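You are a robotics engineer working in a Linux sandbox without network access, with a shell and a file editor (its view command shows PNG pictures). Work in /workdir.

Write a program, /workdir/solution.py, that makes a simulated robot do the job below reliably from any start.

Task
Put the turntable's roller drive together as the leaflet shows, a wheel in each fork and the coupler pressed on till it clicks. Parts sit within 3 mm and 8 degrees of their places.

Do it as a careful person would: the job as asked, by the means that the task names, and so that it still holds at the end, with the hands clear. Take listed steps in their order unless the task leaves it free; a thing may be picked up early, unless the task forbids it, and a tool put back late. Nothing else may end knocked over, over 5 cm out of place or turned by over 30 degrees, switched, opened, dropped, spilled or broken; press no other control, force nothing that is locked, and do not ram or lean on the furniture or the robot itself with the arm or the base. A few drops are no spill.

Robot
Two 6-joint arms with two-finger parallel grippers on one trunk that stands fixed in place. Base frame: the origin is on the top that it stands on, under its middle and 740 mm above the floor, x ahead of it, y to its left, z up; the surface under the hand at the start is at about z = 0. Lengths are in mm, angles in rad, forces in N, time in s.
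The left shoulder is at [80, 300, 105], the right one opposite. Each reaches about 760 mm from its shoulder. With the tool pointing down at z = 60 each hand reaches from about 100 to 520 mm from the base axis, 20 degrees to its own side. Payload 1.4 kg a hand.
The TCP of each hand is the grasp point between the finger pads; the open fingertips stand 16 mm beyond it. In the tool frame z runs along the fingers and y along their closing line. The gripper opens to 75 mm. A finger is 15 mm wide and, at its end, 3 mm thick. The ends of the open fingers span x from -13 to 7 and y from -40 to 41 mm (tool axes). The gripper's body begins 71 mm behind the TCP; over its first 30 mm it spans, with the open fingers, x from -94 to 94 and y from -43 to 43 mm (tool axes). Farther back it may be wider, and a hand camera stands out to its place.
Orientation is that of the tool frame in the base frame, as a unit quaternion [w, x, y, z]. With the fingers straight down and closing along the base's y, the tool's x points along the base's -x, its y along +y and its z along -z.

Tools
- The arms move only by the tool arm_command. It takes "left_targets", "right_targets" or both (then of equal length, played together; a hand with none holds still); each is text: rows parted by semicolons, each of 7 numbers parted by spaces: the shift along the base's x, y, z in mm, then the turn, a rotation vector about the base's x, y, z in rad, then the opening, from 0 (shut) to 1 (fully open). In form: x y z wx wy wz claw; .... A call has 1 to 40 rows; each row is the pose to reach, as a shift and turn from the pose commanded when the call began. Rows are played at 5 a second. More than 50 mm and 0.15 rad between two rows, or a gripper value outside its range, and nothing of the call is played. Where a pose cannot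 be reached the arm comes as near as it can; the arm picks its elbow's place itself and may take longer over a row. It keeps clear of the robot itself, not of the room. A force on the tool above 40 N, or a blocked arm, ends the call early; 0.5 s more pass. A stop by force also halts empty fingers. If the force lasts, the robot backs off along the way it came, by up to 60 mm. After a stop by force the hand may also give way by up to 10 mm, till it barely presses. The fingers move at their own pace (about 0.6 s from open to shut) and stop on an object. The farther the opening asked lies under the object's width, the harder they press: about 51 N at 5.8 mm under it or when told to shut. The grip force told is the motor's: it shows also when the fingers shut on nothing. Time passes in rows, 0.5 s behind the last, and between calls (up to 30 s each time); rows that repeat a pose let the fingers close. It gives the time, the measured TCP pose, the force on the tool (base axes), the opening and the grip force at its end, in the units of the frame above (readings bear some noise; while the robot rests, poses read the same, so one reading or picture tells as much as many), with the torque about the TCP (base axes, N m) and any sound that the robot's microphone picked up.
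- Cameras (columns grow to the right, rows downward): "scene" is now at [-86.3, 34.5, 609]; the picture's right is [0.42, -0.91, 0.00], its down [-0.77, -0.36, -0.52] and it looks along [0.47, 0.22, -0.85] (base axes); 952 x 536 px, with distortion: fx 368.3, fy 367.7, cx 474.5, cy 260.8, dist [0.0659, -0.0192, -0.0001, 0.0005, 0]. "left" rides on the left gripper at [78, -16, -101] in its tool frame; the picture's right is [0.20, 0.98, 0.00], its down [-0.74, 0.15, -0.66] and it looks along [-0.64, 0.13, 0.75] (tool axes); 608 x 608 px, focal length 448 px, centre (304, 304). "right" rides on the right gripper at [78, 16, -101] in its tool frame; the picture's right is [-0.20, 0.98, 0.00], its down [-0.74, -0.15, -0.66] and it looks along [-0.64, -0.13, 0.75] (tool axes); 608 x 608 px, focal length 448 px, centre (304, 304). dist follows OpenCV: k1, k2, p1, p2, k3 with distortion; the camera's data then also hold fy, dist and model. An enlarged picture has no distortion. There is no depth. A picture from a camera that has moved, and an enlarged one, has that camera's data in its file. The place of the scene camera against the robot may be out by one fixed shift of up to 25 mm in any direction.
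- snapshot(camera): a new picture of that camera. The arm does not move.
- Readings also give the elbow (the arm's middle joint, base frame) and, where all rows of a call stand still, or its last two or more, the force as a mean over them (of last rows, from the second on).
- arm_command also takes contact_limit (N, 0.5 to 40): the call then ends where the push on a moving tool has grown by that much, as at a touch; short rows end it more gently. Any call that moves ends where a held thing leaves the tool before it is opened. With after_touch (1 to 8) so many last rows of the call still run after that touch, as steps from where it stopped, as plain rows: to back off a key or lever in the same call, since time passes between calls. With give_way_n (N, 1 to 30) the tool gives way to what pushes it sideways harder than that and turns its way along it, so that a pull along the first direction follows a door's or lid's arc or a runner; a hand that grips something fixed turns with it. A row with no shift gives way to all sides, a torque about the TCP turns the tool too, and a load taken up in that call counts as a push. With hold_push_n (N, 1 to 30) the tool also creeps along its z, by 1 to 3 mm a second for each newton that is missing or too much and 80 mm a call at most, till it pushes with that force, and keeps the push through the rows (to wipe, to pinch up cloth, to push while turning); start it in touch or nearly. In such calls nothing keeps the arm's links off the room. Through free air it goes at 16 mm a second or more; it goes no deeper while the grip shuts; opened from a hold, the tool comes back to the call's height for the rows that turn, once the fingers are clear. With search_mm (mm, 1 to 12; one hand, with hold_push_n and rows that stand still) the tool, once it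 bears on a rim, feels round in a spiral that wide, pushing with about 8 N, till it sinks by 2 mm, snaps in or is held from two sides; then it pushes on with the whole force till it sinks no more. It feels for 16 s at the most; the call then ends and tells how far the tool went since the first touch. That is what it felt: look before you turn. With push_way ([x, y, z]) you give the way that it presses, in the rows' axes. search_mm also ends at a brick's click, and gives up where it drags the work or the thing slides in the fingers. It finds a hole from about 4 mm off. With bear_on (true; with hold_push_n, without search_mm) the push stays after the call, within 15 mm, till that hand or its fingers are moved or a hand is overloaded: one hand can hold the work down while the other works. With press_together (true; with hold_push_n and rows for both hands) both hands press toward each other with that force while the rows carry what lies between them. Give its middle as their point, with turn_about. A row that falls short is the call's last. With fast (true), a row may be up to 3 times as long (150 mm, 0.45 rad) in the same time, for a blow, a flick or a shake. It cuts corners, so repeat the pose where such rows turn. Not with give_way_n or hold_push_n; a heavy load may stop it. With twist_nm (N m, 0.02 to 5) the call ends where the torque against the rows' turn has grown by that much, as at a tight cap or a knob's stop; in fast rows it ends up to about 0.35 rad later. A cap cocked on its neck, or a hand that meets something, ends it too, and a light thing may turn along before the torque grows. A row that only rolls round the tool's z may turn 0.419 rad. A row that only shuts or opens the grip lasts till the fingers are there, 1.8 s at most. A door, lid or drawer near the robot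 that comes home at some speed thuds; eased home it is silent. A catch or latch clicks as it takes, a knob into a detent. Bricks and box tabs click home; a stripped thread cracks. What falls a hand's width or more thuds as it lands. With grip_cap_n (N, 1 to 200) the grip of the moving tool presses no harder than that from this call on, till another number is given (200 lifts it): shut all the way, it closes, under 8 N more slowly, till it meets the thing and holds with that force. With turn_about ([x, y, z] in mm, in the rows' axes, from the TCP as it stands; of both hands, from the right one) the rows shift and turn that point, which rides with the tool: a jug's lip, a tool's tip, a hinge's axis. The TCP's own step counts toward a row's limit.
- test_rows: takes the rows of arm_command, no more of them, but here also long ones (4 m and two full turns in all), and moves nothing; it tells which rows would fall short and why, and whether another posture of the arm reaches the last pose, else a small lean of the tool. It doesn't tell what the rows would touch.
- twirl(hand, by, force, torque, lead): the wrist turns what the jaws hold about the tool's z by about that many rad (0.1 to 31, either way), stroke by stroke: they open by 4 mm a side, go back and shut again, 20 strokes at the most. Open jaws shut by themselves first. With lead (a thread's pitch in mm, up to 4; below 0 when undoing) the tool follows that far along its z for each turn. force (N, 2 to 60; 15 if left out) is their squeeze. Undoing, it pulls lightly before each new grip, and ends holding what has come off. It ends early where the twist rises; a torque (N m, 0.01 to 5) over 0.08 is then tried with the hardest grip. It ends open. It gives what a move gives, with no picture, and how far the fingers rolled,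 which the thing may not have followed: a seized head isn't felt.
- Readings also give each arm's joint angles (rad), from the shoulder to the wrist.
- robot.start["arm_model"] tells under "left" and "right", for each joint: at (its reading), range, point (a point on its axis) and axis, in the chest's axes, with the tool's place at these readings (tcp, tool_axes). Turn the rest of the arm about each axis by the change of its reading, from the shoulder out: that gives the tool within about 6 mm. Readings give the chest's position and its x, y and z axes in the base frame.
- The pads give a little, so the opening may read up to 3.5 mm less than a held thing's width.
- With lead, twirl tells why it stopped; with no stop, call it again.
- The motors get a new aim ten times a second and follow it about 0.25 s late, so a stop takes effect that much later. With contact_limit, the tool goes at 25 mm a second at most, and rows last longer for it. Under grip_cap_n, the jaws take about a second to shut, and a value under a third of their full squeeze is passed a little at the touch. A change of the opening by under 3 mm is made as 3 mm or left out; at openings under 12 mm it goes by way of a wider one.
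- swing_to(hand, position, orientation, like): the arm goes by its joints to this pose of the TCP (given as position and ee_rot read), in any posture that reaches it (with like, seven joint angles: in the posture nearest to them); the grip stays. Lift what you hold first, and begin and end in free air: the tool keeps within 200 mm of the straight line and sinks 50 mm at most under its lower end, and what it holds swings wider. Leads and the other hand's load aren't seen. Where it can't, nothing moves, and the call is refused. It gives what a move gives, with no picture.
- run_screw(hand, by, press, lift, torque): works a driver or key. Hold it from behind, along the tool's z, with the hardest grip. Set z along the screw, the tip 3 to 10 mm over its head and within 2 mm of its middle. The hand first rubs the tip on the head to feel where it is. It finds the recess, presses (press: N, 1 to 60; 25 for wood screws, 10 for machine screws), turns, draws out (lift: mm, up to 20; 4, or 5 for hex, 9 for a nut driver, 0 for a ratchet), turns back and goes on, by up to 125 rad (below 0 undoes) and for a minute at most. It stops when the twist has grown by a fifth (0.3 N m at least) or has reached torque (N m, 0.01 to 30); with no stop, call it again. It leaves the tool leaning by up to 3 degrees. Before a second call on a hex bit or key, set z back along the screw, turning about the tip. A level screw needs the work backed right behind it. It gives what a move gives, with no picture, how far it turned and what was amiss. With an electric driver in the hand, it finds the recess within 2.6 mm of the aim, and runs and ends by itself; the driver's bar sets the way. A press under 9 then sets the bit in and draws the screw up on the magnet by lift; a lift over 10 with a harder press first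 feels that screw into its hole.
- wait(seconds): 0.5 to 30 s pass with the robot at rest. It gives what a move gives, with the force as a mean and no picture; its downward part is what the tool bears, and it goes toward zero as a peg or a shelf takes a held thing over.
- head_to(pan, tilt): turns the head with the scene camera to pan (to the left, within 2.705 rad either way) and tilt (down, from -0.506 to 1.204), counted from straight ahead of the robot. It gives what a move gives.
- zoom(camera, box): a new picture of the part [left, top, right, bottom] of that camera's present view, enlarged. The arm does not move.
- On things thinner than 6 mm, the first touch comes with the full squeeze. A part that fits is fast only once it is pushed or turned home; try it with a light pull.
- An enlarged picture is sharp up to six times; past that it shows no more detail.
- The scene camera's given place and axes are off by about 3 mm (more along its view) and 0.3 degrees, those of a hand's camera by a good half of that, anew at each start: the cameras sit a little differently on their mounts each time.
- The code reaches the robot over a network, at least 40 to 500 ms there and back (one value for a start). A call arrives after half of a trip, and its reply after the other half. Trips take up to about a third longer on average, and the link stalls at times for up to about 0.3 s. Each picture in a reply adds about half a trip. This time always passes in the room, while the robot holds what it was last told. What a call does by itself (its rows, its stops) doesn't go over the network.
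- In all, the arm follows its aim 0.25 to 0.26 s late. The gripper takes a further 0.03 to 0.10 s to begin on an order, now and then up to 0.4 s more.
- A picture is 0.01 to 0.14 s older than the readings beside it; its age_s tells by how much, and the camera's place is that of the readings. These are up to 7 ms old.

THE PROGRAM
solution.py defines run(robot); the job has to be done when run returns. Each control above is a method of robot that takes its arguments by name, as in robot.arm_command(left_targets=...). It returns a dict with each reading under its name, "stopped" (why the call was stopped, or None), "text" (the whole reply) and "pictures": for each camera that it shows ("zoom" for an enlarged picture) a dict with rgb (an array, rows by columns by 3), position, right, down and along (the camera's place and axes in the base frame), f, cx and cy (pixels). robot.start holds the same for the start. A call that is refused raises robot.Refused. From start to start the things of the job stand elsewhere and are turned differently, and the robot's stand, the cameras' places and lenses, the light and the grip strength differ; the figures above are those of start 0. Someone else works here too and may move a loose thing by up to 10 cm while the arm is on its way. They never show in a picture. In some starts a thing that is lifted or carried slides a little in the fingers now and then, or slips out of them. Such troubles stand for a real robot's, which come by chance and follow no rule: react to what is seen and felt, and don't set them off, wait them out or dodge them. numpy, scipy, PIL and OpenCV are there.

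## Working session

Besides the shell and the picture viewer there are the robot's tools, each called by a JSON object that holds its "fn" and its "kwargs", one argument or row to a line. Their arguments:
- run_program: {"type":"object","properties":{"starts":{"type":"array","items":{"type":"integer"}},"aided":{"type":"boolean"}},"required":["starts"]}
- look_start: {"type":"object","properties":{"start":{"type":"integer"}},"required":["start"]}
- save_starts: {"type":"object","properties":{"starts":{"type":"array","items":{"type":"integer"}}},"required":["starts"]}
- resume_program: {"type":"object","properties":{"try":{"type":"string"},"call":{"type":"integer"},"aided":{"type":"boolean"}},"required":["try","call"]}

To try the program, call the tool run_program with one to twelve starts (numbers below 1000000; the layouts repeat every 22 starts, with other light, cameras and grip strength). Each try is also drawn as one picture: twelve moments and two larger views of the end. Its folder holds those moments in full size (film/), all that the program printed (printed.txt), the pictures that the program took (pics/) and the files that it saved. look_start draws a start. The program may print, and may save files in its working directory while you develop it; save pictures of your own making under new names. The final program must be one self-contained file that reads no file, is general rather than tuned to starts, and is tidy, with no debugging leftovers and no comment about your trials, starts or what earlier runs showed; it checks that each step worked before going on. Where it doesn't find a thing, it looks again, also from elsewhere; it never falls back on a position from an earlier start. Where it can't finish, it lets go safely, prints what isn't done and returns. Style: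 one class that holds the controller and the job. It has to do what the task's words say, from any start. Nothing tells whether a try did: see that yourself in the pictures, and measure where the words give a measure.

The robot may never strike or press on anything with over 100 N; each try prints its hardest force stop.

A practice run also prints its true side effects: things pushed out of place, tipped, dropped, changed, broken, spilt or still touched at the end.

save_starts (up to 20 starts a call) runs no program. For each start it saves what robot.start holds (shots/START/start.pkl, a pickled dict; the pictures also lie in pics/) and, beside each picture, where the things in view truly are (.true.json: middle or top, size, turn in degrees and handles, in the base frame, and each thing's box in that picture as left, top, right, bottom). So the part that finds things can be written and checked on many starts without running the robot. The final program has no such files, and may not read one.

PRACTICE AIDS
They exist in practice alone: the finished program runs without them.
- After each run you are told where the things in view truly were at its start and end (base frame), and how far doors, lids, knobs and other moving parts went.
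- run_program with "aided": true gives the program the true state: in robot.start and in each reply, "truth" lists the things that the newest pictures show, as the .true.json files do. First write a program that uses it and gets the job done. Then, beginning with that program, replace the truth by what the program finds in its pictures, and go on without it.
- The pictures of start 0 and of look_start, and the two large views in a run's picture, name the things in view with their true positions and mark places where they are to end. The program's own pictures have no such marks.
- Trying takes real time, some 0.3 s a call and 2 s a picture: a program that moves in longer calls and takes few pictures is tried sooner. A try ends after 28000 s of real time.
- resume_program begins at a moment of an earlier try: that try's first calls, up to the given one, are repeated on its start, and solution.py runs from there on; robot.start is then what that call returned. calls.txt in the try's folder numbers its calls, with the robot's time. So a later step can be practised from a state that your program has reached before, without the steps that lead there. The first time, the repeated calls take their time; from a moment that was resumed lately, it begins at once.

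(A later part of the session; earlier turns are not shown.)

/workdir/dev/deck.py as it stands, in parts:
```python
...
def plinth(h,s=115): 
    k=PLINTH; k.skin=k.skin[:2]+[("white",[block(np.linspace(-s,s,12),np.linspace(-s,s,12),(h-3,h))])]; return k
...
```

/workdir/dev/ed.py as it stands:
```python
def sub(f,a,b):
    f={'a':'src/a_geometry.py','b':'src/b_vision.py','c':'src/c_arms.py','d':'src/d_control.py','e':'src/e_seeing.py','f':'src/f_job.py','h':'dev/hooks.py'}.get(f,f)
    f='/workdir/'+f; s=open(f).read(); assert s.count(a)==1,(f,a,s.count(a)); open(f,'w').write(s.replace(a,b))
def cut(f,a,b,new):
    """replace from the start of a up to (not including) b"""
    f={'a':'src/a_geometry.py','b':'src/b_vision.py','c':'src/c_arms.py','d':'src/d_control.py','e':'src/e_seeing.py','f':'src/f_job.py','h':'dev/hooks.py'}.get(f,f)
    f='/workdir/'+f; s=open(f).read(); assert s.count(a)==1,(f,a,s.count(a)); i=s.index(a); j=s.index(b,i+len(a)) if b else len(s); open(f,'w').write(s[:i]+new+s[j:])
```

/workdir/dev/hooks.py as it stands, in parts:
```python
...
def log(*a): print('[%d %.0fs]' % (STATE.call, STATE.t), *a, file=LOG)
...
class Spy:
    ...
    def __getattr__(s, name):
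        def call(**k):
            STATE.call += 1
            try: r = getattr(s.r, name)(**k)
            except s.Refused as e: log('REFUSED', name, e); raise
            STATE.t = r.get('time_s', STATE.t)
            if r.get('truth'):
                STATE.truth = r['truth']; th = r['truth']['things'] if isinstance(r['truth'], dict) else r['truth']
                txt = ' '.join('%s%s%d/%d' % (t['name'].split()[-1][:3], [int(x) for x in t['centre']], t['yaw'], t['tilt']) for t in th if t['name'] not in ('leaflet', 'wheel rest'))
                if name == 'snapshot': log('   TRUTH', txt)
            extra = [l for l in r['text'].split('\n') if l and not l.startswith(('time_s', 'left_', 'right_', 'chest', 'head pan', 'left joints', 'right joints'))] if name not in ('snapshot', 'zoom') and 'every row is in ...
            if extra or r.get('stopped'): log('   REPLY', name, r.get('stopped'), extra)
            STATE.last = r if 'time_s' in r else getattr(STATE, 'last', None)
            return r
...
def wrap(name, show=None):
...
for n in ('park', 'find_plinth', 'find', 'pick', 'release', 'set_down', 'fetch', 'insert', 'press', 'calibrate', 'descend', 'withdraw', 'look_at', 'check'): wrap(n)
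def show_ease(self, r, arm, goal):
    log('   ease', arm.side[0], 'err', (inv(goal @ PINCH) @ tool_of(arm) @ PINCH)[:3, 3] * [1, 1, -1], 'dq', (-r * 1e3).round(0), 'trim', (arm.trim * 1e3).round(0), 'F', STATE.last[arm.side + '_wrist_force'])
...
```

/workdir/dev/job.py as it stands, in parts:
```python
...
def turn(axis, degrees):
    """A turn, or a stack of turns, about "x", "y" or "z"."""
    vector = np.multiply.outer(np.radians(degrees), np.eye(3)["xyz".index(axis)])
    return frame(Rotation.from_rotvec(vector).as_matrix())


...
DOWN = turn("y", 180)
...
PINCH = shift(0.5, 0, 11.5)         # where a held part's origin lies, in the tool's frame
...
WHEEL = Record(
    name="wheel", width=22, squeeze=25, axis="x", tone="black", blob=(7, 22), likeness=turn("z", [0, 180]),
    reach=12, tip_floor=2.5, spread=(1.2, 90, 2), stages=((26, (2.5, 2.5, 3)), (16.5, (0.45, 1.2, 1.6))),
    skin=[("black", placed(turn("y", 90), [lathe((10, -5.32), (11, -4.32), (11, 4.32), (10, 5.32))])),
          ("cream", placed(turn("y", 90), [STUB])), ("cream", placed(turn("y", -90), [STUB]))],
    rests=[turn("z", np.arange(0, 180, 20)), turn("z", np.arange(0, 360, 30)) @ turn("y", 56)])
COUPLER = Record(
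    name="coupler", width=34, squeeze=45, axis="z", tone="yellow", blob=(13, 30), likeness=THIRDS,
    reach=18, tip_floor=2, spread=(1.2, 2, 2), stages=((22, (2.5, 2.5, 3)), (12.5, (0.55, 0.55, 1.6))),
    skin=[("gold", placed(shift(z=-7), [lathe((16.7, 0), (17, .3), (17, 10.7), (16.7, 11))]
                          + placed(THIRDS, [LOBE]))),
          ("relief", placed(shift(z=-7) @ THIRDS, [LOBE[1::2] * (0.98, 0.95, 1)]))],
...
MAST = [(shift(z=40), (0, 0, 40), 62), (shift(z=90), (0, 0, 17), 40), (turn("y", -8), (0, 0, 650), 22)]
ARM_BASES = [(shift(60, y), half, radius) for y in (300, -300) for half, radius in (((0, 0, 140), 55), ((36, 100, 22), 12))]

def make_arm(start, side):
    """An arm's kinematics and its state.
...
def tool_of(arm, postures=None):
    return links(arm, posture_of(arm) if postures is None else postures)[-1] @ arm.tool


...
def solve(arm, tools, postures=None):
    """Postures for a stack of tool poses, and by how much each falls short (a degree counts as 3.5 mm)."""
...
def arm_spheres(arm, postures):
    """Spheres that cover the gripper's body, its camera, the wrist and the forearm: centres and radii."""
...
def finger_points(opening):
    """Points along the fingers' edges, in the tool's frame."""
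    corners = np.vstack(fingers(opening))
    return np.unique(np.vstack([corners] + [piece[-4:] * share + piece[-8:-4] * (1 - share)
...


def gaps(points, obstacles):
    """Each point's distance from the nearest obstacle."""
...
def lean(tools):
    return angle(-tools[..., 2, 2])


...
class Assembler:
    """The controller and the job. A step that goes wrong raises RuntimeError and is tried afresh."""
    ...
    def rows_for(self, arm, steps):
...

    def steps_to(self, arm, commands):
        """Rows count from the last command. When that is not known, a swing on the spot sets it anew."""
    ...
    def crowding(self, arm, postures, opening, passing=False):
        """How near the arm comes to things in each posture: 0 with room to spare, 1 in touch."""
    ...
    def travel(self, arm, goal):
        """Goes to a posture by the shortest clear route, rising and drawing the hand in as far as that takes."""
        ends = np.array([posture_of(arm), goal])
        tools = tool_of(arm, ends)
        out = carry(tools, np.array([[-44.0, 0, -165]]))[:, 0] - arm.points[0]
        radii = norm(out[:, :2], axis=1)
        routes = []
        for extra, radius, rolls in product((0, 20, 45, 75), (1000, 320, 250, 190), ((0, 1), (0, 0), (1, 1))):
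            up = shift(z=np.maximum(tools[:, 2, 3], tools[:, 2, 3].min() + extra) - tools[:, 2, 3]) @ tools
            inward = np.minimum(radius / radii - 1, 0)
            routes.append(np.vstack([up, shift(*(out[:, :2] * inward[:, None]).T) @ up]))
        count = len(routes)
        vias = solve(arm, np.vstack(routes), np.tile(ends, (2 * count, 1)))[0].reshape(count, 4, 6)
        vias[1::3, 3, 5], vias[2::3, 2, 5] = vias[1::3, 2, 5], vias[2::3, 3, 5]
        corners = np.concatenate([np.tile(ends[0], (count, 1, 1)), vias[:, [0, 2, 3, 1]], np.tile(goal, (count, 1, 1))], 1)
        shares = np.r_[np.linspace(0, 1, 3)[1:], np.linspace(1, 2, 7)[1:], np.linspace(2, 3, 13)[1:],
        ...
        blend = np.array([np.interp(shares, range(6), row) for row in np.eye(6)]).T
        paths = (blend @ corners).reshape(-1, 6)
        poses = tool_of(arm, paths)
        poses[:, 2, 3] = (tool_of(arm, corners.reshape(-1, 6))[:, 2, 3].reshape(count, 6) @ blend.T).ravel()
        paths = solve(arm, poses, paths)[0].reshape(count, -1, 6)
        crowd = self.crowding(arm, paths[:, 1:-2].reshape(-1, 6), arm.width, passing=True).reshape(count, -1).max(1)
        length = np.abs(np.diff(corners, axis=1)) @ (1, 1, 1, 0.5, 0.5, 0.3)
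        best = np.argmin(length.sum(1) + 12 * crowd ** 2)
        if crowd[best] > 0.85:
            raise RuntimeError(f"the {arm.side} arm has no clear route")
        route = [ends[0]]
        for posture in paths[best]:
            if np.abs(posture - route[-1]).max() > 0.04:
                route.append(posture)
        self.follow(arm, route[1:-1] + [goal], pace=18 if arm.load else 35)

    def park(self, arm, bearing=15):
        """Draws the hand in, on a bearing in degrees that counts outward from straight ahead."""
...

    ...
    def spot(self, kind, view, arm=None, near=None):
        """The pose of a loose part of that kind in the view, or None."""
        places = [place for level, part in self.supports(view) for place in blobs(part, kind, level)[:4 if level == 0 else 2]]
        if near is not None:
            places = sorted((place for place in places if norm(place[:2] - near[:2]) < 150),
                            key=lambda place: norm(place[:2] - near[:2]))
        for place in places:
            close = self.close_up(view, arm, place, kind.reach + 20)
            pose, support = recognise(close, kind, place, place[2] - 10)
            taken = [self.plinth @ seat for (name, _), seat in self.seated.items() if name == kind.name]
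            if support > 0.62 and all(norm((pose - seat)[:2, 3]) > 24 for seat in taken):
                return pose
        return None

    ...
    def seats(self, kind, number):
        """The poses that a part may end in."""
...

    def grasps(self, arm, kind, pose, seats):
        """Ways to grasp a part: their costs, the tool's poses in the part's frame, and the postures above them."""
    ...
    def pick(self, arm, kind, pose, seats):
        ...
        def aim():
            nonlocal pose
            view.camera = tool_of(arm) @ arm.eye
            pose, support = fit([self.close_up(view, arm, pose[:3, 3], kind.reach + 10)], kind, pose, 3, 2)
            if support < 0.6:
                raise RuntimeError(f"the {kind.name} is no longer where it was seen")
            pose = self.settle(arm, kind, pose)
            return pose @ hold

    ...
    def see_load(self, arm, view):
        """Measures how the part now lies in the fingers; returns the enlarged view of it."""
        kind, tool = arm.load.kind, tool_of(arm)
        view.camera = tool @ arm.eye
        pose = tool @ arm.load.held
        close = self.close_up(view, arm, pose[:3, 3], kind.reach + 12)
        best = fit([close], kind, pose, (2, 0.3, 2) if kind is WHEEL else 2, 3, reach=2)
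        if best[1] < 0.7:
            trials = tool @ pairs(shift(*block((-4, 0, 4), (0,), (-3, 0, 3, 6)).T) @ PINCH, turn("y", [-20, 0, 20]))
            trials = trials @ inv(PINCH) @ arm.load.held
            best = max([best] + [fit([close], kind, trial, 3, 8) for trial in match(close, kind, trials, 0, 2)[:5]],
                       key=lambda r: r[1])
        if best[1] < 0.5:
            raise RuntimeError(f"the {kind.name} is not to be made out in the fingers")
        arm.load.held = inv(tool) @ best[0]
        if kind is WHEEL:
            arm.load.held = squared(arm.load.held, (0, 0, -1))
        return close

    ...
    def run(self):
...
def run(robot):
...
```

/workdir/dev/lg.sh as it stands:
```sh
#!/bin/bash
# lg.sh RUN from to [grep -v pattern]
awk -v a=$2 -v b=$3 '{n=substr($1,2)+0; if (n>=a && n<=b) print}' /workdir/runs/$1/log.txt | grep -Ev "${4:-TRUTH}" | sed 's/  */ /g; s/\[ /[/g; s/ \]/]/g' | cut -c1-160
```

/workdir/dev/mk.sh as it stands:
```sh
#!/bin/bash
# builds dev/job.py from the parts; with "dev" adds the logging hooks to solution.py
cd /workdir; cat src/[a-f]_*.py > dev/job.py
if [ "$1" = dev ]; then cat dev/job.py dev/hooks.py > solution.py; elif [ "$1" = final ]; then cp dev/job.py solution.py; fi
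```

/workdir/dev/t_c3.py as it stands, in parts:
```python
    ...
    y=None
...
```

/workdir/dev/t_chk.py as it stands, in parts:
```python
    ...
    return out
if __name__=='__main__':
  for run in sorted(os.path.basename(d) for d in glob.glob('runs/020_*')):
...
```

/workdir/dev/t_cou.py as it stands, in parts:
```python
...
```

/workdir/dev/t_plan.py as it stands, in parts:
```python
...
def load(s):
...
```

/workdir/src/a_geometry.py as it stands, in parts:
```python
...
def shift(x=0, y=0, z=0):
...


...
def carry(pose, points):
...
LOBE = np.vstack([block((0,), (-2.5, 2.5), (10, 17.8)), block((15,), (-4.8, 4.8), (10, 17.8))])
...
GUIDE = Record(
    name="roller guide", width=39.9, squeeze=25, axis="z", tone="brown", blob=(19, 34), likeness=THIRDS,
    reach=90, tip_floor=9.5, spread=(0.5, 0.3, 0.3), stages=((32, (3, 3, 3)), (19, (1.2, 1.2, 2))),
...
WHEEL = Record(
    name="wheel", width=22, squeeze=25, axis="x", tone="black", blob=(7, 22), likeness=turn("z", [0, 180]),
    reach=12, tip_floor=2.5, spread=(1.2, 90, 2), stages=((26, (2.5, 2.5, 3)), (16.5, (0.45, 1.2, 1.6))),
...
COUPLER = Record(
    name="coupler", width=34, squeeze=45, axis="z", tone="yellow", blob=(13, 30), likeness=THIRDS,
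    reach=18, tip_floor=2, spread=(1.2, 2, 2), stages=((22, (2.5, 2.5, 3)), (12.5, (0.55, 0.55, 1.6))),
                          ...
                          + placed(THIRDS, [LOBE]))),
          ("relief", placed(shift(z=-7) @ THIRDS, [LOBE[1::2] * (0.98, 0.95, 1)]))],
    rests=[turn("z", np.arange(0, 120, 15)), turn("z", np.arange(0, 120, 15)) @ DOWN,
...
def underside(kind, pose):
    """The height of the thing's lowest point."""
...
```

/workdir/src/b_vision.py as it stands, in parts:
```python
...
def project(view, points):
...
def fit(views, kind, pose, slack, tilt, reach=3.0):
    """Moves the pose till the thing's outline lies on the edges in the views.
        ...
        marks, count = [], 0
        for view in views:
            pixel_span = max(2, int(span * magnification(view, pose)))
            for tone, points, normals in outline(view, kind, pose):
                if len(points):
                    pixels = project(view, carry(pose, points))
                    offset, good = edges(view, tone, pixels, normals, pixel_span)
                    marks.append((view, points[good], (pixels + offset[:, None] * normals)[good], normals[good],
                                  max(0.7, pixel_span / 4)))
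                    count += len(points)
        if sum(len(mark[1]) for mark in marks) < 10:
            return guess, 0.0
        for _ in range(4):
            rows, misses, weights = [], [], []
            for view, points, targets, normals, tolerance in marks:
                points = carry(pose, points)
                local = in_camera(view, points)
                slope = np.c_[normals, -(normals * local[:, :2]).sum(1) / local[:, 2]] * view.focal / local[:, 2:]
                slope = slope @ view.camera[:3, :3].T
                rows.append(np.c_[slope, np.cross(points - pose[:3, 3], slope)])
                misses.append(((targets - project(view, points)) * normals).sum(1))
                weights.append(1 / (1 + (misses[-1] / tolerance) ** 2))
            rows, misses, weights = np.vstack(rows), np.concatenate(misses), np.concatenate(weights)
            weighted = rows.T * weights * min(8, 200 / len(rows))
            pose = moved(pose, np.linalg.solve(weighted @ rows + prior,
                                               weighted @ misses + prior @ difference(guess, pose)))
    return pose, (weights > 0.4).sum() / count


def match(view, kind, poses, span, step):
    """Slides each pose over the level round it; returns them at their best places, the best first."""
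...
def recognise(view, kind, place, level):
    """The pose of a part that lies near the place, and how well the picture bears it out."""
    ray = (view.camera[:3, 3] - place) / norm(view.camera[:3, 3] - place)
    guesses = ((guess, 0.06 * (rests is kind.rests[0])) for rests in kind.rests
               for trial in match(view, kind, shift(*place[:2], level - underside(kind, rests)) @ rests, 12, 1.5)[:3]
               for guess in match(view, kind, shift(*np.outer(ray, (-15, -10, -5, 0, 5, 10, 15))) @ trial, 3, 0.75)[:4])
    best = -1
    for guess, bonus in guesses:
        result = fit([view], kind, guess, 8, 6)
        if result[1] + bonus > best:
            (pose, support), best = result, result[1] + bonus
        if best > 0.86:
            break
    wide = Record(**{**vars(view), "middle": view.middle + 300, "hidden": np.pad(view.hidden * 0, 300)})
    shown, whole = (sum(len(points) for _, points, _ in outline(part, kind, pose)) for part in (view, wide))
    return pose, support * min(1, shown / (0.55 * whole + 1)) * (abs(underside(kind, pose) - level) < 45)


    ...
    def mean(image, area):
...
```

View /workdir/dev/a.png

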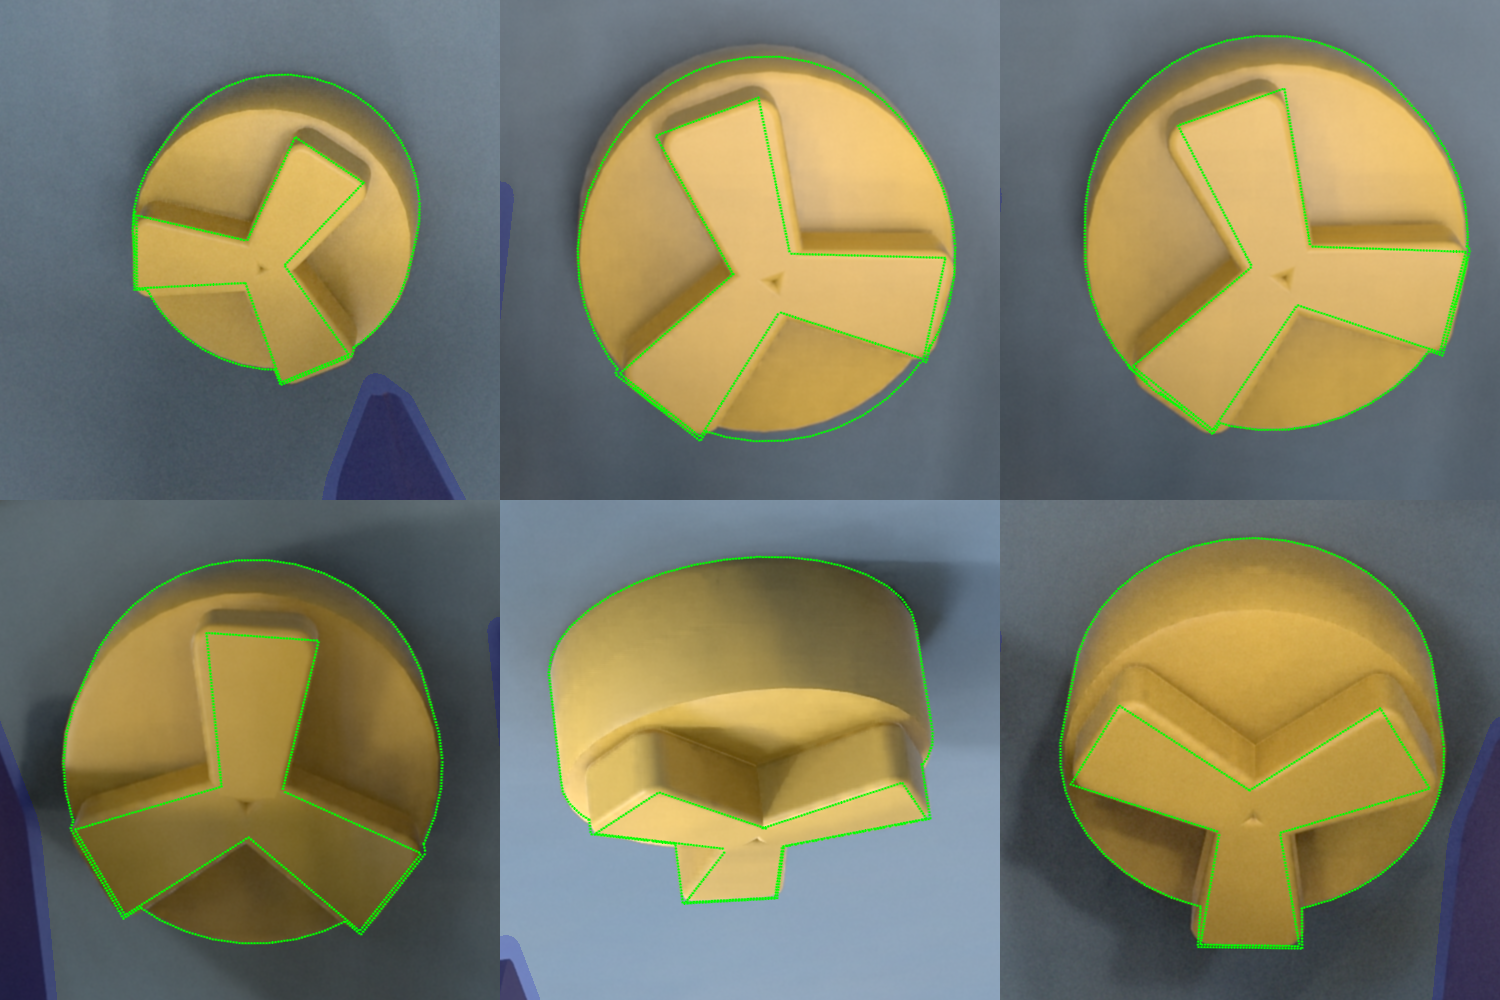

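```bash
cd /workdir && . dev/env && python - <<'E'
from ed import *
sub('a','''[LOBE[1::2] * (0.98, 0.95, 1)]''','''[LOBE[1::2] * (1.015, 1.05, 0.985)]''')
sub('a','''tone="brown", blob=(19, 34),''','''tone="brown", blob=(19, 34), enough=0.6,''')
sub('a','''tone="black", blob=(7, 22),''','''tone="black", blob=(7, 22), enough=0.6,''')
sub('a','''tone="yellow", blob=(13, 30),''','''tone="yellow", blob=(13, 30), enough=0.45,''')
sub('b','''                                  max(0.7, pixel_span / 4)))''','''                                  max(0.7, pixel_span / 4), 2.5 if tone == "relief" else 1))''')
sub('b','''            for view, points, targets, normals, tolerance in marks:''','''            for view, points, targets, normals, tolerance, softness in marks:''')
sub('b','''                rows.append(np.c_[slope, np.cross(points - pose[:3, 3], slope)])
                misses.append(((targets - project(view, points)) * normals).sum(1))''','''                rows.append(np.c_[slope, np.cross(points - pose[:3, 3], slope)] / softness)
                misses.append(((targets - project(view, points)) * normals).sum(1) / softness)''')
cut('b','''    guesses = ((guess''','    wide = Record','''    depths, pose, support = shift(*np.outer(ray, np.arange(-15, 16, 5))), None, -1
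    for rests in kind.rests:
        for trial in match(view, kind, shift(*place[:2], level - underside(kind, rests)) @ rests, 12, 1.5)[:3]:
            for guess in match(view, kind, depths @ trial, 3, 0.75)[:4] if support < 0.8 else ():
                pose, support = max((pose, support), fit([view], kind, guess, 8, 6), key=lambda result: result[1])
        if support > kind.enough:
            break
''')
sub('e','support > 0.62 and','support > kind.enough and')
sub('f','''            if support < 0.6:
''','''            if support < kind.enough - 0.08:
''')
sub('f','''        if best[1] < 0.5:''','''        if best[1] < kind.enough - 0.1:''')
E
dev/mk.sh dev; python dev/t_c3.py | sed 's/  */ /g; s/\[ /[/g; s/ \]/]/g'
```

```text
018_start0 194 scene 0.88 0.85 [-12.49 127.22 -5.87] dyaw -0 [-2.3 -3.3] 1.0
018_start0 198 left 0.34 0.88 [-20.47 118.41 10.67] dyaw -2 [2.4 -0.1] 1.0
018_start0 201 left 0.42 0.80 [-19.99 118.82 10.59] dyaw -2 [2.5 -0.] 1.0
018_start0 206 scene 0.5 0.52 [-10.24 121.64 2.68] dyaw 1 [-0.5 -2.9] 1.0
018_start0 222 left 0.42 0.83 [-20.02 118.51 10.52] dyaw -2 [2.5 -0.] 1.0
018_start0 243 left 0.49 0.82 [-20.04 118.76 10.35] dyaw -2 [2.5 0.1] 1.0
020_start14 240 scene 0.66 0.84 [221.94 -213.72 2.94] dyaw 0 [-2.1 0.9] 1.0
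020_start14 245 left 0.75 0.70 [211. -213.58 12.09] dyaw -2 [-1.3 -3.] 1.0
020_start14 247 left 0.73 0.70 [211.6 -214.15 8.87] dyaw -2 [-1.1 -2.5] 1.0
020_start14 255 left 0.51 0.72 [211.68 -214.11 7.91] dyaw -1 [-0.3 -3.4] 1.0
020_start14 258 left 0.84 0.56 [211.59 -214.73 6.66] dyaw -2 [-0.6 -2.7] 1.0
020_start14 268 left 0.59 0.63 [211.35 -213.61 6.17] dyaw -2 [-1.6 -2.9] 1.0
020_start14 279 left 0.49 0.91 [209.31 -215.11 9.89] dyaw -2 [0.1 0.5] 1.0
020_start14 290 left 0.51 0.74 [210.04 -215.48 10.24] dyaw -2 [0.3 -3.1] 1.0
020_start14 311 left 0.58 0.59 [212.65 -212.7 4.71] dyaw -2 [-1.6 -2.7] 1.0
020_start2 222 right 0.79 0.72 [90.27 -426. 7.6] dyaw 0 [0.5 0.9] 1.0
020_start2 226 right 1.0 0.79 [89.28 -424.41 8.27] dyaw 1 [0.6 0.5] 1.0
020_start2 230 right 0.8 0.58 [89.46 -425.19 7.26] dyaw 1 [0.7 1.5] 1.0
020_start2 232 right 0.71 0.62 [89.42 -425.33 7.06] dyaw 1 [0.3 2.7] 1.0
020_start2 236 right 0.77 0.83 [90.59 -424.84 7.86] dyaw 1 [0.5 0.4] 1.0
020_start2 240 right 0.68 0.82 [89.95 -425.26 7.55] dyaw 1 [0.5 0.] 1.0
018_start10 244 scene 0.86 0.91 [658.78 -406.27 5.53] dyaw 1 [-1.9 0.9] 1.0
018_start10 248 right 0.7 0.73 [654.02 -423.82 8.39] dyaw -1 [-2.2 0.2] 1.0
018_start10 254 right 0.58 0.80 [653.36 -421.81 7.] dyaw -1 [-0.9 0.3] 1.0
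018_start10 268 right 0.58 0.79 [652.62 -421.64 6.03] dyaw -2 [-0.5 0.2] 1.0
018_start3 210 scene 0.89 0.92 [286.82 -39.67 1.24] dyaw 0 [-2.2 -0.6] 1.0
018_start3 214 left 0.72 0.83 [286.08 -43.21 7.22] dyaw 1 [-0.7 0.3] 1.0
018_start3 220 left 0.72 0.87 [286.05 -43.43 8.31] dyaw 1 [-1.1 0.4] 1.0
018_start6 213 right 0.78 0.75 [482.9 -287.72 6.48] dyaw -1 [0. -0.6] 1.0
018_start6 220 right 0.76 0.91 [483.95 -285.33 7.57] dyaw -1 [-1.2 -0.8] 1.0
```

```bash
cd /workdir && . dev/env && dev/lg.sh 020_start8 197 216 'bias|fit |TRUTH|withdraw|fetch|find' | cut -c1-130 | head -24; dev/lg.sh 020_start0 190 202 'bias|fit |TRUTH|withdraw|fetch|find' | cut -c1-130;  dev/lg.sh 020_start1 178 192 'bias|fit |TRUTH|withdraw|fetch|find' | cut -c1-130
cat > dev/off.py <<'E'
from rep import *
class Fake:
    Refused=KeyError
    def __init__(s,n): s.start=pickle.load(open(f'/workdir/shots/{n%22}/start.pkl','rb'))
def state(run,call):
    job=Assembler(Fake(int(run.split('start')[1]))); C=pickle.load(open(f'/workdir/runs/{run}/cams.pkl','rb')); C=C[max(k for k in C if k<=call)]
    job.plinth,job.leaflet,job.guide=C['plinth'],C['leaflet'],C['guide']
    for a in job.arms:
        T,w,_=C['arms'][a.side]; a.reading=solve(a,T[None])[0][0]; a.width=w
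    job.main=min(job.arms,key=lambda a:norm(a.points[0,:2]-job.plinth[:2,3]))
    def follow(arm,postures,pace=0): job.route=np.array(postures); arm.reading=postures[-1]
    job.follow=follow
    return job
E
```

```text
[197 280s] SEATED wheel 2 guide h5.1
[197 280s] park right 15
[200 283s] park right
[200 283s] grasps left cost 6.0
[200 283s] grasps right cost inf
[200 283s] pick left coupler 
[201 285s] grip left 48 -> 47.8 0.1
[201 285s] grasps left cost 6.0
[201 285s] plan left lean 1 q [2.21 -0.09 2.13 1.1 1.55 -1.3]
[201 285s] !! TROUBLE in pick the left arm has no clear route
[202 285s] park right 15
[205 288s] park right
[205 288s] grasps left cost 5.8
[205 288s] grasps right cost inf
[205 288s] pick left coupler 
[206 290s] grip left 48 -> 47.8 0.0
[206 290s] grasps left cost 5.8
[206 290s] plan left lean 1 q [2.21 -0.09 2.13 1.1 1.55 -1.31]
[206 290s] !! TROUBLE in pick the left arm has no clear route
[207 290s] park right 15
[210 293s] park right
[210 293s] grasps left cost 5.9
[210 293s] grasps right cost inf
[210 293s] pick left coupler 
[190 252s] SEATED wheel 2 guide h0.2
[190 252s] park right 15
[193 254s] park right
[193 254s] grasps left cost 20.7
[193 254s] grasps right cost inf
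[193 254s] pick left coupler 
[194 256s] grip left 48 -> 47.9 0.0
[194 256s] grasps left cost 20.7
[194 256s] plan left lean 11 q [2.18 -0.09 2.14 1.28 1.55 -1.43]
[194 256s] !! TROUBLE in pick the left arm has no clear route
[196 256s] park right
[196 256s] grasps left cost 2.5
[196 256s] grasps right cost inf
[196 256s] pick left coupler 
[197 259s] grip left 48 -> 47.9 0.1
[197 259s] grasps left cost 2.5
[197 259s] plan left lean 2 q [2.14 -0.23 2.25 1.1 1.55 -0.82]
[198 267s] follow l [-15.91 130.23 57.01] err [-0.62 0.84 -0.58] dq [5. -3. 4. -4. 1. 8.] F [-0.1, 0.7, 1.3] w 47.9
[200 267s] grasps left cost 3.5
[201 267s] plan left lean 2 q [2.15 -0.22 2.22 1.1 1.55 -0.98]
[201 267s] descend left 
[202 267s] AIM [2.89 -11.62 45.92] [0.75 0.18 10.11]
[178 304s] follow l [125.82 382.95 117.96] err [0.07 -0.29 -0.54] dq [2. -2. 3. -2. 0. -0.] F [0.1, 0.8, -0.2] w 32.0
[182 304s] park right
[182 304s] grasps left cost 86.9
[182 304s] grasps right cost inf
[182 304s] pick left wheel 
[183 310s] grip left 36 -> 36.0 0.0
[183 310s] grasps left cost 86.9
[183 310s] plan left lean 22 q [-0.96 0.01 2.17 1.35 1.58 -0.02]
[184 313s] follow l [127.4 401.8 61.01] err [0.12 -0. -0.02] dq [1. -4. 2. -2. -0. -1.] F [-0.3, -0.1, 1.1] w 36.0
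[186 313s] grasps left cost inf
[186 313s] !! TROUBLE in plan_grasp the left hand has no way to grasp the wheel
[187 317s] follow l [129.26 403.23 98.11] err [0.64 -0.31 -0.08] dq [1. 1. -1. 0. -2. 5.] F [-0.6, 0.4, 0.3] w 36.0
[191 317s] park right
[191 317s] grasps left cost inf
[191 317s] grasps right cost inf
[191 317s] pick left wheel 
[192 322s] grip left 36 -> 36.0 0.1
[192 322s] grasps left cost inf
[192 322s] !! TROUBLE in plan_grasp the left hand has no way to grasp the wheel
```

```bash
cd /workdir && . dev/env && cat dev/job.py > solution.py && cat >> solution.py <<'E'

import pickle
def run(robot):
    job = Assembler(robot); arm = job.arms[0]; rng = np.random.default_rng(int(robot.start['left_position'][2]*10)); out = []
    job.park(job.arms[1]); job.park(arm)
    q0 = arm.command
    while len(out) < 550:
        if rng.random() < .7:
            b, r = rng.uniform(-2.2, 2.2), rng.uniform(85, 175); xy = np.array([60 + r*np.cos(b), 300 + r*np.sin(b)])
        else:
            b, r = rng.uniform(-.5, 2.8), rng.uniform(65, 150); xy = np.array([r*np.cos(b), r*np.sin(b)])
        T = shift(*xy, rng.choice([11, 11, 60, 110])) @ turn('z', rng.uniform(0, 360)) @ turn('y', rng.choice([0, 0, 1]) * rng.uniform(-48, 48) + rng.normal()*8) @ DOWN @ inv(PINCH)
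        q, s = solve(arm, T[None])
        if s[0] > .5: continue
        q = q[0]; mid = solve(arm, (shift(60, 300) @ turn('z', [-np.degrees(q[0])]) @ shift(150, 0, 140) @ DOWN))[0][0]; mid[0] = q[0]; mid[5] = q[5]
        path = np.vstack([np.linspace(q0, mid, 5)[1:], np.linspace(mid, q, 3)[1:]]); arm.opening = 36
        t = robot.test_rows(**job.rows_for(arm, job.steps_to(arm, path)))['text']
        out.append((q, t))
    pickle.dump(out, open('probe.pkl', 'wb'))
E
```

```text
(no output)
```

{"fn": "run_program", "kwargs": {
  "starts": [0,1,4,5],
  "aided": true
}}

```text
start 0: the program ran to its end; ended at 103 s after 554 calls; force stops 0; side effects: none; picture: runs/021_start0/film.png
truly, at the start (base frame, mm): turntable plinth middle [242.0, 268.0, 30.0], turned 91.0 degrees; roller guide middle [229.0, 569.0, 8.0], turned -133.0 degrees; turntable wheel middle [317.0, 15.0, 11.0], turned -171.0 degrees; turntable wheel middle [315.0, 70.0, 11.0], turned 103.0 degrees; turntable wheel middle [104.0, 40.0, 11.0], turned -72.0 degrees; drive coupler middle [-15.0, 126.0, 9.0], turned 73.0 degrees; leaflet middle [514.0, 340.0, 133.0], turned -100.0 degrees; wheel rest middle [182.0, -35.0, 4.0], turned -90.0 degrees
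truly, at the end (base frame, mm): turntable plinth middle [242.0, 268.0, 30.0], turned 91.0 degrees; roller guide middle [229.0, 569.0, 8.0], turned -133.0 degrees; turntable wheel middle [317.0, 15.0, 11.0], turned -171.0 degrees; turntable wheel middle [315.0, 70.0, 11.0], turned 103.0 degrees; turntable wheel middle [104.0, 40.0, 11.0], turned -72.0 degrees; drive coupler middle [-15.0, 126.0, 9.0], turned 73.0 degrees; leaflet middle [514.0, 340.0, 133.0], turned -100.0 degrees; wheel rest middle [182.0, -35.0, 4.0], turned -90.0 degrees

start 1: the program ran to its end; ended at 251 s after 554 calls; force stops 0; side effects: none; picture: runs/021_start1/film.png
truly, at the start (base frame, mm): turntable plinth middle [323.0, 360.0, 30.0], turned -80.0 degrees; roller guide middle [353.0, 619.0, 8.0], turned 25.0 degrees; turntable wheel middle [308.0, 21.0, 11.0], turned 44.0 degrees; turntable wheel middle [206.0, 163.0, 11.0], turned -41.0 degrees; drive coupler middle [394.0, 78.0, 9.0], turned 179.0 degrees; wheel rest middle [232.0, 15.0, 4.0], turned -90.0 degrees
truly, at the end (base frame, mm): turntable plinth middle [323.0, 360.0, 30.0], turned -80.0 degrees; roller guide middle [353.0, 619.0, 8.0], turned 25.0 degrees; turntable wheel middle [308.0, 21.0, 11.0], turned 44.0 degrees; turntable wheel middle [206.0, 163.0, 11.0], turned -41.0 degrees; drive coupler middle [394.0, 78.0, 9.0], turned 179.0 degrees; wheel rest middle [232.0, 15.0, 4.0], turned -90.0 degrees; leaflet middle [589.0, 344.0, 133.0], turned -89.0 degrees

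start 4: the program ran to its end; ended at 93 s after 554 calls; force stops 0; side effects: none; picture: runs/021_start4/film.png
truly, at the start (base frame, mm): turntable plinth middle [295.0, 224.0, 30.0], turned -91.0 degrees; roller guide middle [124.0, 484.0, 8.0], turned 60.0 degrees; turntable wheel middle [103.0, 102.0, 11.0], turned 63.0 degrees; turntable wheel middle [164.0, 70.0, 11.0], turned 124.0 degrees; turntable wheel middle [435.0, 77.0, 11.0], turned -61.0 degrees; drive coupler middle [434.0, -180.0, 9.0], turned 116.0 degrees; leaflet middle [596.0, 154.0, 133.0], turned -89.0 degrees; wheel rest middle [232.0, -85.0, 4.0], turned -90.0 degrees
truly, at the end (base frame, mm): turntable plinth middle [295.0, 224.0, 30.0], turned -91.0 degrees; roller guide middle [124.0, 484.0, 8.0], turned 60.0 degrees; turntable wheel middle [103.0, 102.0, 11.0], turned 63.0 degrees; turntable wheel middle [164.0, 70.0, 11.0], turned 124.0 degrees; turntable wheel middle [435.0, 77.0, 11.0], turned -61.0 degrees; drive coupler middle [434.0, -180.0, 9.0], turned 116.0 degrees; wheel rest middle [232.0, -85.0, 4.0], turned -90.0 degrees; leaflet middle [596.0, 154.0, 133.0], turned -89.0 degrees

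start 5: the program ran to its end; ended at 112 s after 554 calls; force stops 0; side effects: none; picture: runs/021_start5/film.png
truly, at the start (base frame, mm): turntable plinth middle [278.0, 264.0, 30.0], turned 87.0 degrees; roller guide middle [264.0, 528.0, 8.0], turned -142.0 degrees; turntable wheel middle [281.0, -205.0, 11.0], turned 130.0 degrees; turntable wheel middle [149.0, 54.0, 11.0], turned 37.0 degrees; turntable wheel middle [329.0, 37.0, 11.0], turned 174.0 degrees; drive coupler middle [278.0, 67.0, 9.0], turned -93.0 degrees; leaflet middle [595.0, 199.0, 133.0], turned -91.0 degrees; wheel rest middle [232.0, -85.0, 4.0], turned -90.0 degrees
truly, at the end (base frame, mm): turntable plinth middle [278.0, 264.0, 30.0], turned 87.0 degrees; roller guide middle [264.0, 528.0, 8.0], turned -142.0 degrees; turntable wheel middle [281.0, -205.0, 11.0], turned 130.0 degrees; turntable wheel middle [149.0, 54.0, 11.0], turned 37.0 degrees; turntable wheel middle [329.0, 37.0, 11.0], turned 174.0 degrees; drive coupler middle [278.0, 67.0, 9.0], turned -93.0 degrees; wheel rest middle [232.0, -85.0, 4.0], turned -90.0 degrees; leaflet middle [595.0, 199.0, 133.0], turned -91.0 degrees
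```

```bash
cd /workdir && . dev/env && dev/mk.sh dev && cat > dev/t_pr.py <<'E'
from off import *
import collections,re
D=[x for d in glob.glob('runs/021_*') for x in pickle.load(open(d+'/probe.pkl','rb'))]
arm=make_arm(Fake(0).start,'left')
Q=np.array([q for q,_ in D]); T=tool_of(arm,Q); xy=(T@PINCH)[:,:3,3]
last=np.array([bool(re.search(r'short: row [\d, ]*6 ',t)) or bool(re.search(r'short: rows? \d+ to 6',t)) for _,t in D]); nc=np.array(['no clear' in t for _,t in D])
if __name__=='__main__':
    print(collections.Counter(re.sub(r'[\d.]+ (mm|rad)','#',t)[:230] for _,t in D).most_common(9))
    print(last.sum(),nc.sum(),(last&~nc).sum(),(nc&~last).sum(),len(D))
E
python dev/t_pr.py
```

```text
[('every row is in reach', 927), ("left hand would fall short: row 6 (row 6: the arm would meet the robot's body; short by # and #; no clear posture reaches the last pose from here)", 376), ("left hand would fall short: row 5, 6 (row 5: the arm would meet the robot's body; short by # and #; no clear posture reaches the last pose from here)", 75), ('left hand would fall short: row 4, 5, 6 (row 4: joint 6 at its end (1 is at the shoulder); short by # and #; another posture of the arm reaches the last pose)', 67), ('left hand would fall short: row 4, 5, 6 (row 4: joint 6 at its end (1 is at the shoulder); short by # and #; no clear posture reaches the last pose from here)', 60), ('left hand would fall short: row 4, 5, 6 (row 4: joint 4, 6 at its end (1 is at the shoulder); short by # and #; another posture of the arm reaches the last pose)', 44), ('left hand would fall short: row 4, 5, 6 (row 4: joint 4, 6 at its end (1 is at the shoulder); short by # and #; no clear posture reaches the last pose from here)', 21), ('left hand would fall short: row 3, 4, 5, 6 (row 3: joint 6 at its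 end (1 is at the shoulder); short by # and #; no clear posture reaches the last pose from here)', 15), ('left hand would fall short: row 3, 4, 5, 6 (row 3: joint 6 at its end (1 is at the shoulder); short by # and #; another posture of the arm reaches the last pose)', 14)]
1273 1126 147 0 2200
```

```bash
cd /workdir && . dev/env && cat > dev/t_pr2.py <<'E'
from t_pr import *
ok=np.array(['every row' in t for _,t in D]); bad=np.array([bool(re.search(r"row [56]: the arm would meet the robot's body",t)) for _,t in D])
use=ok|bad; Q=Q[use]; T=T[use]; xy=xy[use]; ok=ok[use]
cen,rad=arm_spheres(arm,Q); tips=carry(T,finger_points(36))
nearbase=norm(xy[:,:2]-(60,300),axis=1)<176
def table(g,sel,name,bins=(-99,0,5,10,15,20,25,30,35,40,50,60,999)):
    print(name,' '.join('<%d:%d/%d'%(b,(~ok[sel&(g>=a)&(g<b)]).sum(),(sel&(g>=a)&(g<b)).sum()) for a,b in zip(bins,bins[1:])))
if __name__=='__main__':
  base=[(shift(60,300),(0,0,140),48)]; plate=[(shift(60,300),(36,100,20),0)]
  gs=lambda o:(gaps(cen[:,:11],o)-rad[:11]).min(1); gt=lambda o:gaps(tips,o).min(1)
  far=(gs(MAST)>50)&(gt(MAST)>50)
  table(gt(plate),far&(gs(base)>35),'tips-plate '); table(gs(base),far&(gt(plate)>50),'body-base  ');  table(gt(base),far&(gt(plate)>40)&(gs(base)>35),'tips-base  ')
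  fb=(gs(base)>45)&(gt(plate)>55)
  table(np.minimum(gs(MAST),gt(MAST)),fb,'mast any   '); table(gt(MAST),fb&(gs(MAST)>35),'mast tips  '); table(gs(MAST),fb&(gt(MAST)>35),'mast body  ')
  import matplotlib; matplotlib.use('Agg'); import matplotlib.pyplot as P
  f,ax=P.subplots(1,3,figsize=(18,9))
  for a,(lo,hi) in zip(ax,((0,30),(30,90),(90,200))):
    s=(xy[:,2]>lo)&(xy[:,2]<hi)&(lean(T)<14); a.scatter(-xy[s,1],xy[s,0],c=np.where(ok[s],'g','r'),s=14); a.set_aspect(1); a.grid()
  P.tight_layout(); P.savefig('dev/a.png',dpi=80)
E
python dev/t_pr2.py
```

```text
tips-plate  <0:0/0 <5:6/6 <10:5/6 <15:12/14 <20:8/17 <25:4/8 <30:10/20 <35:7/18 <40:8/33 <50:3/51 <60:1/47 <999:2/403
body-base   <0:32/33 <5:5/5 <10:11/20 <15:7/16 <20:6/15 <25:6/23 <30:9/24 <35:3/28 <40:0/42 <50:2/67 <60:1/95 <999:0/246
tips-base   <0:0/0 <5:0/0 <10:0/0 <15:0/0 <20:1/3 <25:0/2 <30:2/13 <35:0/23 <40:0/30 <50:2/72 <60:1/65 <999:0/293
mast any    <0:187/193 <5:44/65 <10:7/28 <15:2/19 <20:1/14 <25:0/16 <30:2/22 <35:0/15 <40:0/11 <50:0/23 <60:0/16 <999:2/349
mast tips   <0:0/0 <5:0/1 <10:0/1 <15:0/2 <20:0/3 <25:0/2 <30:0/6 <35:0/10 <40:0/6 <50:0/19 <60:0/13 <999:2/361
mast body   <0:7/9 <5:0/2 <10:1/3 <15:0/4 <20:0/3 <25:0/7 <30:0/3 <35:0/2 <40:0/7 <50:0/11 <60:0/14 <999:2/367Traceback (most recent call last):
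  File "/workdir/dev/t_pr2.py", line 15, in <module>
    import matplotlib; matplotlib.use('Agg'); import matplotlib.pyplot as P
    ^^^^^^^^^^^^^^^^^
ModuleNotFoundError: No module named 'matplotlib'
```

```bash
cd /workdir && . dev/env && cat > dev/t_pr3.py <<'E'
from t_pr2 import *
from scipy.optimize import minimize
gs=lambda o:(gaps(cen[:,:11],o)-rad[:11]).min(1); gt=lambda o:gaps(tips,o).min(1)
far=(gs(MAST)>15)&(gt(MAST)>15); cen,tips,ok,T=cen[far],tips[far][:,::3],ok[far],T[far]
print(len(ok),(~ok).sum())
def sd(p,ob):
    pose,half,r=ob; b=np.maximum(np.abs(p-pose[:3,3])-np.abs(half),0); return norm(b,axis=-1)-r
def gap(x,shape):
    if shape==0: obs=[(shift(60+x[6],300),(0,0,x[0]),x[1]),(shift(60,300),(x[2],x[3],x[4]),x[5])]; f=lambda p:np.minimum(*[sd(p,o) for o in obs])
    else: obs=[(shift(60+x[6],300),(0,0,x[0]),x[1]),(shift(60,300),(abs(x[2]),abs(x[3]),abs(x[4])),x[5])]; f=lambda p:gaps(p,obs)
    return np.minimum((f(cen[:,:11])-rad[:11]).min(1),f(tips).min(1)-x[7])
for shape in (0,1):
  for x0 in ([110,50,30,90,15,15,0,5],[90,60,5,70,10,45,0,5]):
    loss=lambda x:np.logaddexp(0,-(gap(x,shape)-5)*np.where(ok,1,-1)/3).mean()
    r=minimize(loss,x0,method='Powell',options=dict(maxfev=1500,xtol=.3,ftol=1e-3)); g=gap(r.x,shape)
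    print(shape,r.x.round(0),round(r.fun,3)); table(g,g==g,'  ',(-99,-10,-5,0,5,10,15,20,30,999))
E
python dev/t_pr3.py
```

```text
1527 684
0 [110.  57.  17. 100.  43.   4.   0.  15.] 0.308Traceback (most recent call last):
  File "/workdir/dev/t_pr3.py", line 16, in <module>
    print(shape,r.x.round(0),round(r.fun,3)); table(g,g==g,'  ',(-99,-10,-5,0,5,10,15,20,30,999))
                                              ~~~~~^^^^^^^^^^^^^^^^^^^^^^^^^^^^^^^^^^^^^^^^^^^^^^
  File "/workdir/dev/t_pr2.py", line 7, in table
    print(name,' '.join('<%d:%d/%d'%(b,(~ok[sel&(g>=a)&(g<b)]).sum(),(sel&(g>=a)&(g<b)).sum()) for a,b in zip(bins,bins[1:])))
               ~~~~~~~~^^^^^^^^^^^^^^^^^^^^^^^^^^^^^^^^^^^^^^^^^^^^^^^^^^^^^^^^^^^^^^^^^^^^^^^^^^^^^^^^^^^^^^^^^^^^^^^^^^^^^^
  File "/workdir/dev/t_pr2.py", line 7, in <genexpr>
    print(name,' '.join('<%d:%d/%d'%(b,(~ok[sel&(g>=a)&(g<b)]).sum(),(sel&(g>=a)&(g<b)).sum()) for a,b in zip(bins,bins[1:])))
                                         ~~^^^^^^^^^^^^^^^^^^
IndexError: boolean index did not match indexed array along axis 0; size of axis is 1876 but size of corresponding boolean axis is 1527
```

```bash
cd /workdir && . dev/env && cat > dev/t_pr3.py <<'E'
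from t_pr2 import *
import t_pr2
from scipy.optimize import minimize
gs=lambda o:(gaps(cen[:,:11],o)-rad[:11]).min(1); gt=lambda o:gaps(tips,o).min(1)
far=(gs(MAST)>15)&(gt(MAST)>15); cen,tips,ok,T,Q=cen[far],tips[far][:,::3],ok[far],T[far],Q[far]; t_pr2.ok=ok
def gap(x):
    obs=[(shift(60+x[6],300),(0,0,x[0]),x[1]),(shift(60,300),(abs(x[2]),abs(x[3]),abs(x[4])),x[5])]; f=lambda p:gaps(p,obs)
    return np.minimum((f(cen[:,:11])-rad[:11]).min(1),f(tips).min(1)-x[7])
x=[110,57,17,100,43,4,0,15]; g=gap(x); table(g,g==g,'  ',(-99,-10,-5,0,5,10,15,20,30,999))
m=g>12
for i in range(6): 
    e=np.percentile(Q[m,i],np.linspace(0,100,11)); print(i,' '.join('%.2f:%d%%'%(b,100*(~ok[m&(Q[:,i]>=a)&(Q[:,i]<=b)]).mean()) for a,b in zip(e,e[1:])))
im=np.full((500,1000,3),255,np.uint8)
for q,o in zip(Q[m],ok[m]):
    cv2.circle(im,(int(250+q[1]*200),int(500-(q[2]-1.2)*250)),2,(0,160,0) if o else (0,0,255),-1)
    cv2.circle(im,(int(650+q[3]*200),int(500-(q[2]-1.2)*250)),2,(0,160,0) if o else (0,0,255),-1)
cv2.imwrite('dev/a.png',im)
E
python dev/t_pr3.py
```

```text
   <-10:350/353 <-5:87/90 <0:90/105 <5:52/79 <10:48/75 <15:26/93 <20:11/61 <30:13/163 <999:7/508
0 -1.62:2% -1.18:0% -0.72:3% -0.33:6% 0.11:11% 0.47:3% 0.85:7% 1.23:8% 1.52:2% 2.72:6%
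1 -0.58:16% -0.50:5% -0.44:6% -0.39:7% -0.33:5% -0.28:2% -0.17:2% -0.05:1% 0.12:0% 0.78:5%
2 2.02:3% 2.14:0% 2.21:0% 2.25:0% 2.30:0% 2.35:7% 2.41:8% 2.48:12% 2.55:3% 2.70:15%
3 0.93:1% 0.98:5% 1.02:7% 1.11:11% 1.17:6% 1.22:5% 1.30:10% 1.38:3% 1.44:0% 1.51:1%
4 1.38:3% 1.48:0% 1.52:7% 1.55:5% 1.57:11% 1.59:6% 1.62:5% 1.66:5% 1.73:5% 2.46:2%
5 -1.18:10% -0.78:2% -0.39:2% -0.11:10% 0.17:8% 0.48:5% 0.74:1% 1.02:0% 1.43:1% 2.02:10%
```

```bash
cd /workdir && . dev/env && python - <<'E'
from ed import *
sub('c','''(((0, 0, 140), 55), ((36, 100, 22), 12))]''','''(((0, 0, 115), 48), ((17, 100, 48), 19))]''')
sub('d','''        if crowd[best] > 0.85:
''','''        if crowd[best] > 0.85:
            arm.shunned = np.vstack([arm.shunned, goal])
''')
sub('h','''def show_ease(''','''wrap('allows', lambda self, r, arm, p: r or log('   NOT ALLOWED', p[-1]))
def show_ease(''')
sub('h','''and 'every row is in reach' not in r['text'] else []''','''and name != 'test_rows' else []''')
E
dev/mk.sh dev; cat > dev/t_rt.py <<'E'
from off import *
import job as J
for run,c,kind,p,yaw in (('020_start8',199,COUPLER,(-41,96,7),0),('020_start0',193,COUPLER,(-15,126,7),0),('020_start1',181,WHEEL,(123,394,11),-124),('020_start2',220,COUPLER,(95,-428,7),0)):
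    job=state(run,c); arm=job.main; arm.width=kind.width+14; pose=shift(*p)@turn('z',yaw)
    costs,holds,post=job.grasps(arm,kind,pose,job.seats(kind,0)); b=costs.argmin(); print(run,np.isfinite(costs).sum(),costs[b],lean(pose@holds[b]),post[b])
    try:
        job.travel(arm,post[b]); cr=job.crowding(arm,job.route,arm.width,True); print(cr.round(2)); print((tool_of(arm,job.route)[:,:3,3]).round()[::4].tolist())
    except RuntimeError as e: print(e)
E
python dev/t_rt.py
```

```text
020_start8 76 4.557637487092319 0.0 [ 2.23 -0.14  2.18  1.1   1.57 -1.44]
[0.   0.   0.   0.   0.   0.   0.   0.   0.   0.   0.21 0.72 0.85 0.55 0.   0.   0.   0.   0.   0.   0.  ]
[[199.0, 161.0, 125.0], [173.0, 170.0, 143.0], [114.0, 130.0, 143.0], [40.0, 116.0, 143.0], [-25.0, 117.0, 144.0], [-41.0, 96.0, 69.0]]
020_start0 135 1.6706872059394113 0.0 [ 2.17 -0.21  2.24  1.11  1.57 -0.97]
[0.   0.   0.   0.   0.   0.   0.   0.   0.   0.31 0.79 0.8  0.33 0.   0.   0.   0.   0.  ]
[[208.0, 189.0, 124.0], [162.0, 153.0, 143.0], [89.0, 128.0, 143.0], [14.0, 136.0, 143.0], [-17.0, 124.0, 106.0]]
020_start1 10 86.31543482155939 15.000000000000018 [-0.98 -0.15  2.26  1.3   1.57 -0.  ]
[0.   0.   0.   0.   0.   0.   0.   0.25]
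[[126.0, 386.0, 123.0], [126.0, 395.0, 98.0]]
020_start2 27 15.392555765325504 7.500000000000012 [-1.05 -0.27  2.31  1.21  1.64 -0.52]
[0.  0.  0.  0.  0.  0.  0.  0.  0.  0.  0.  0.  0.  0.5]
[[115.0, -391.0, 127.0], [108.0, -405.0, 113.0], [102.0, -419.0, 99.0], [97.0, -429.0, 79.0]]
```

```bash
cd /workdir && . dev/env && python - <<'E'
from ed import *
sub('d','(1000, 320, 250, 190)','(1000, 320, 250, 200, 160)')
E
dev/mk.sh dev; python dev/t_rt.py | head -6
```

```text
020_start8 76 4.557637487092319 0.0 [ 2.23 -0.14  2.18  1.1   1.57 -1.44]
[0. 0. 0. 0. 0. 0. 0. 0. 0. 0. 0. 0. 0. 0. 0. 0. 0. 0. 0. 0. 0. 0. 0.]
[[189.0, 178.0, 106.0], [148.0, 188.0, 103.0], [95.0, 161.0, 97.0], [35.0, 159.0, 91.0], [-9.0, 144.0, 89.0], [-41.0, 96.0, 88.0]]
020_start0 135 1.6706872059394113 0.0 [ 2.17 -0.21  2.24  1.11  1.57 -0.97]
[0. 0. 0. 0. 0. 0. 0. 0. 0. 0. 0. 0. 0. 0. 0. 0. 0. 0. 0. 0. 0. 0. 0.]
[[202.0, 195.0, 105.0], [181.0, 215.0, 105.0], [143.0, 187.0, 101.0], [88.0, 163.0, 95.0], [28.0, 164.0, 90.0], [-15.0, 126.0, 88.0]]
```

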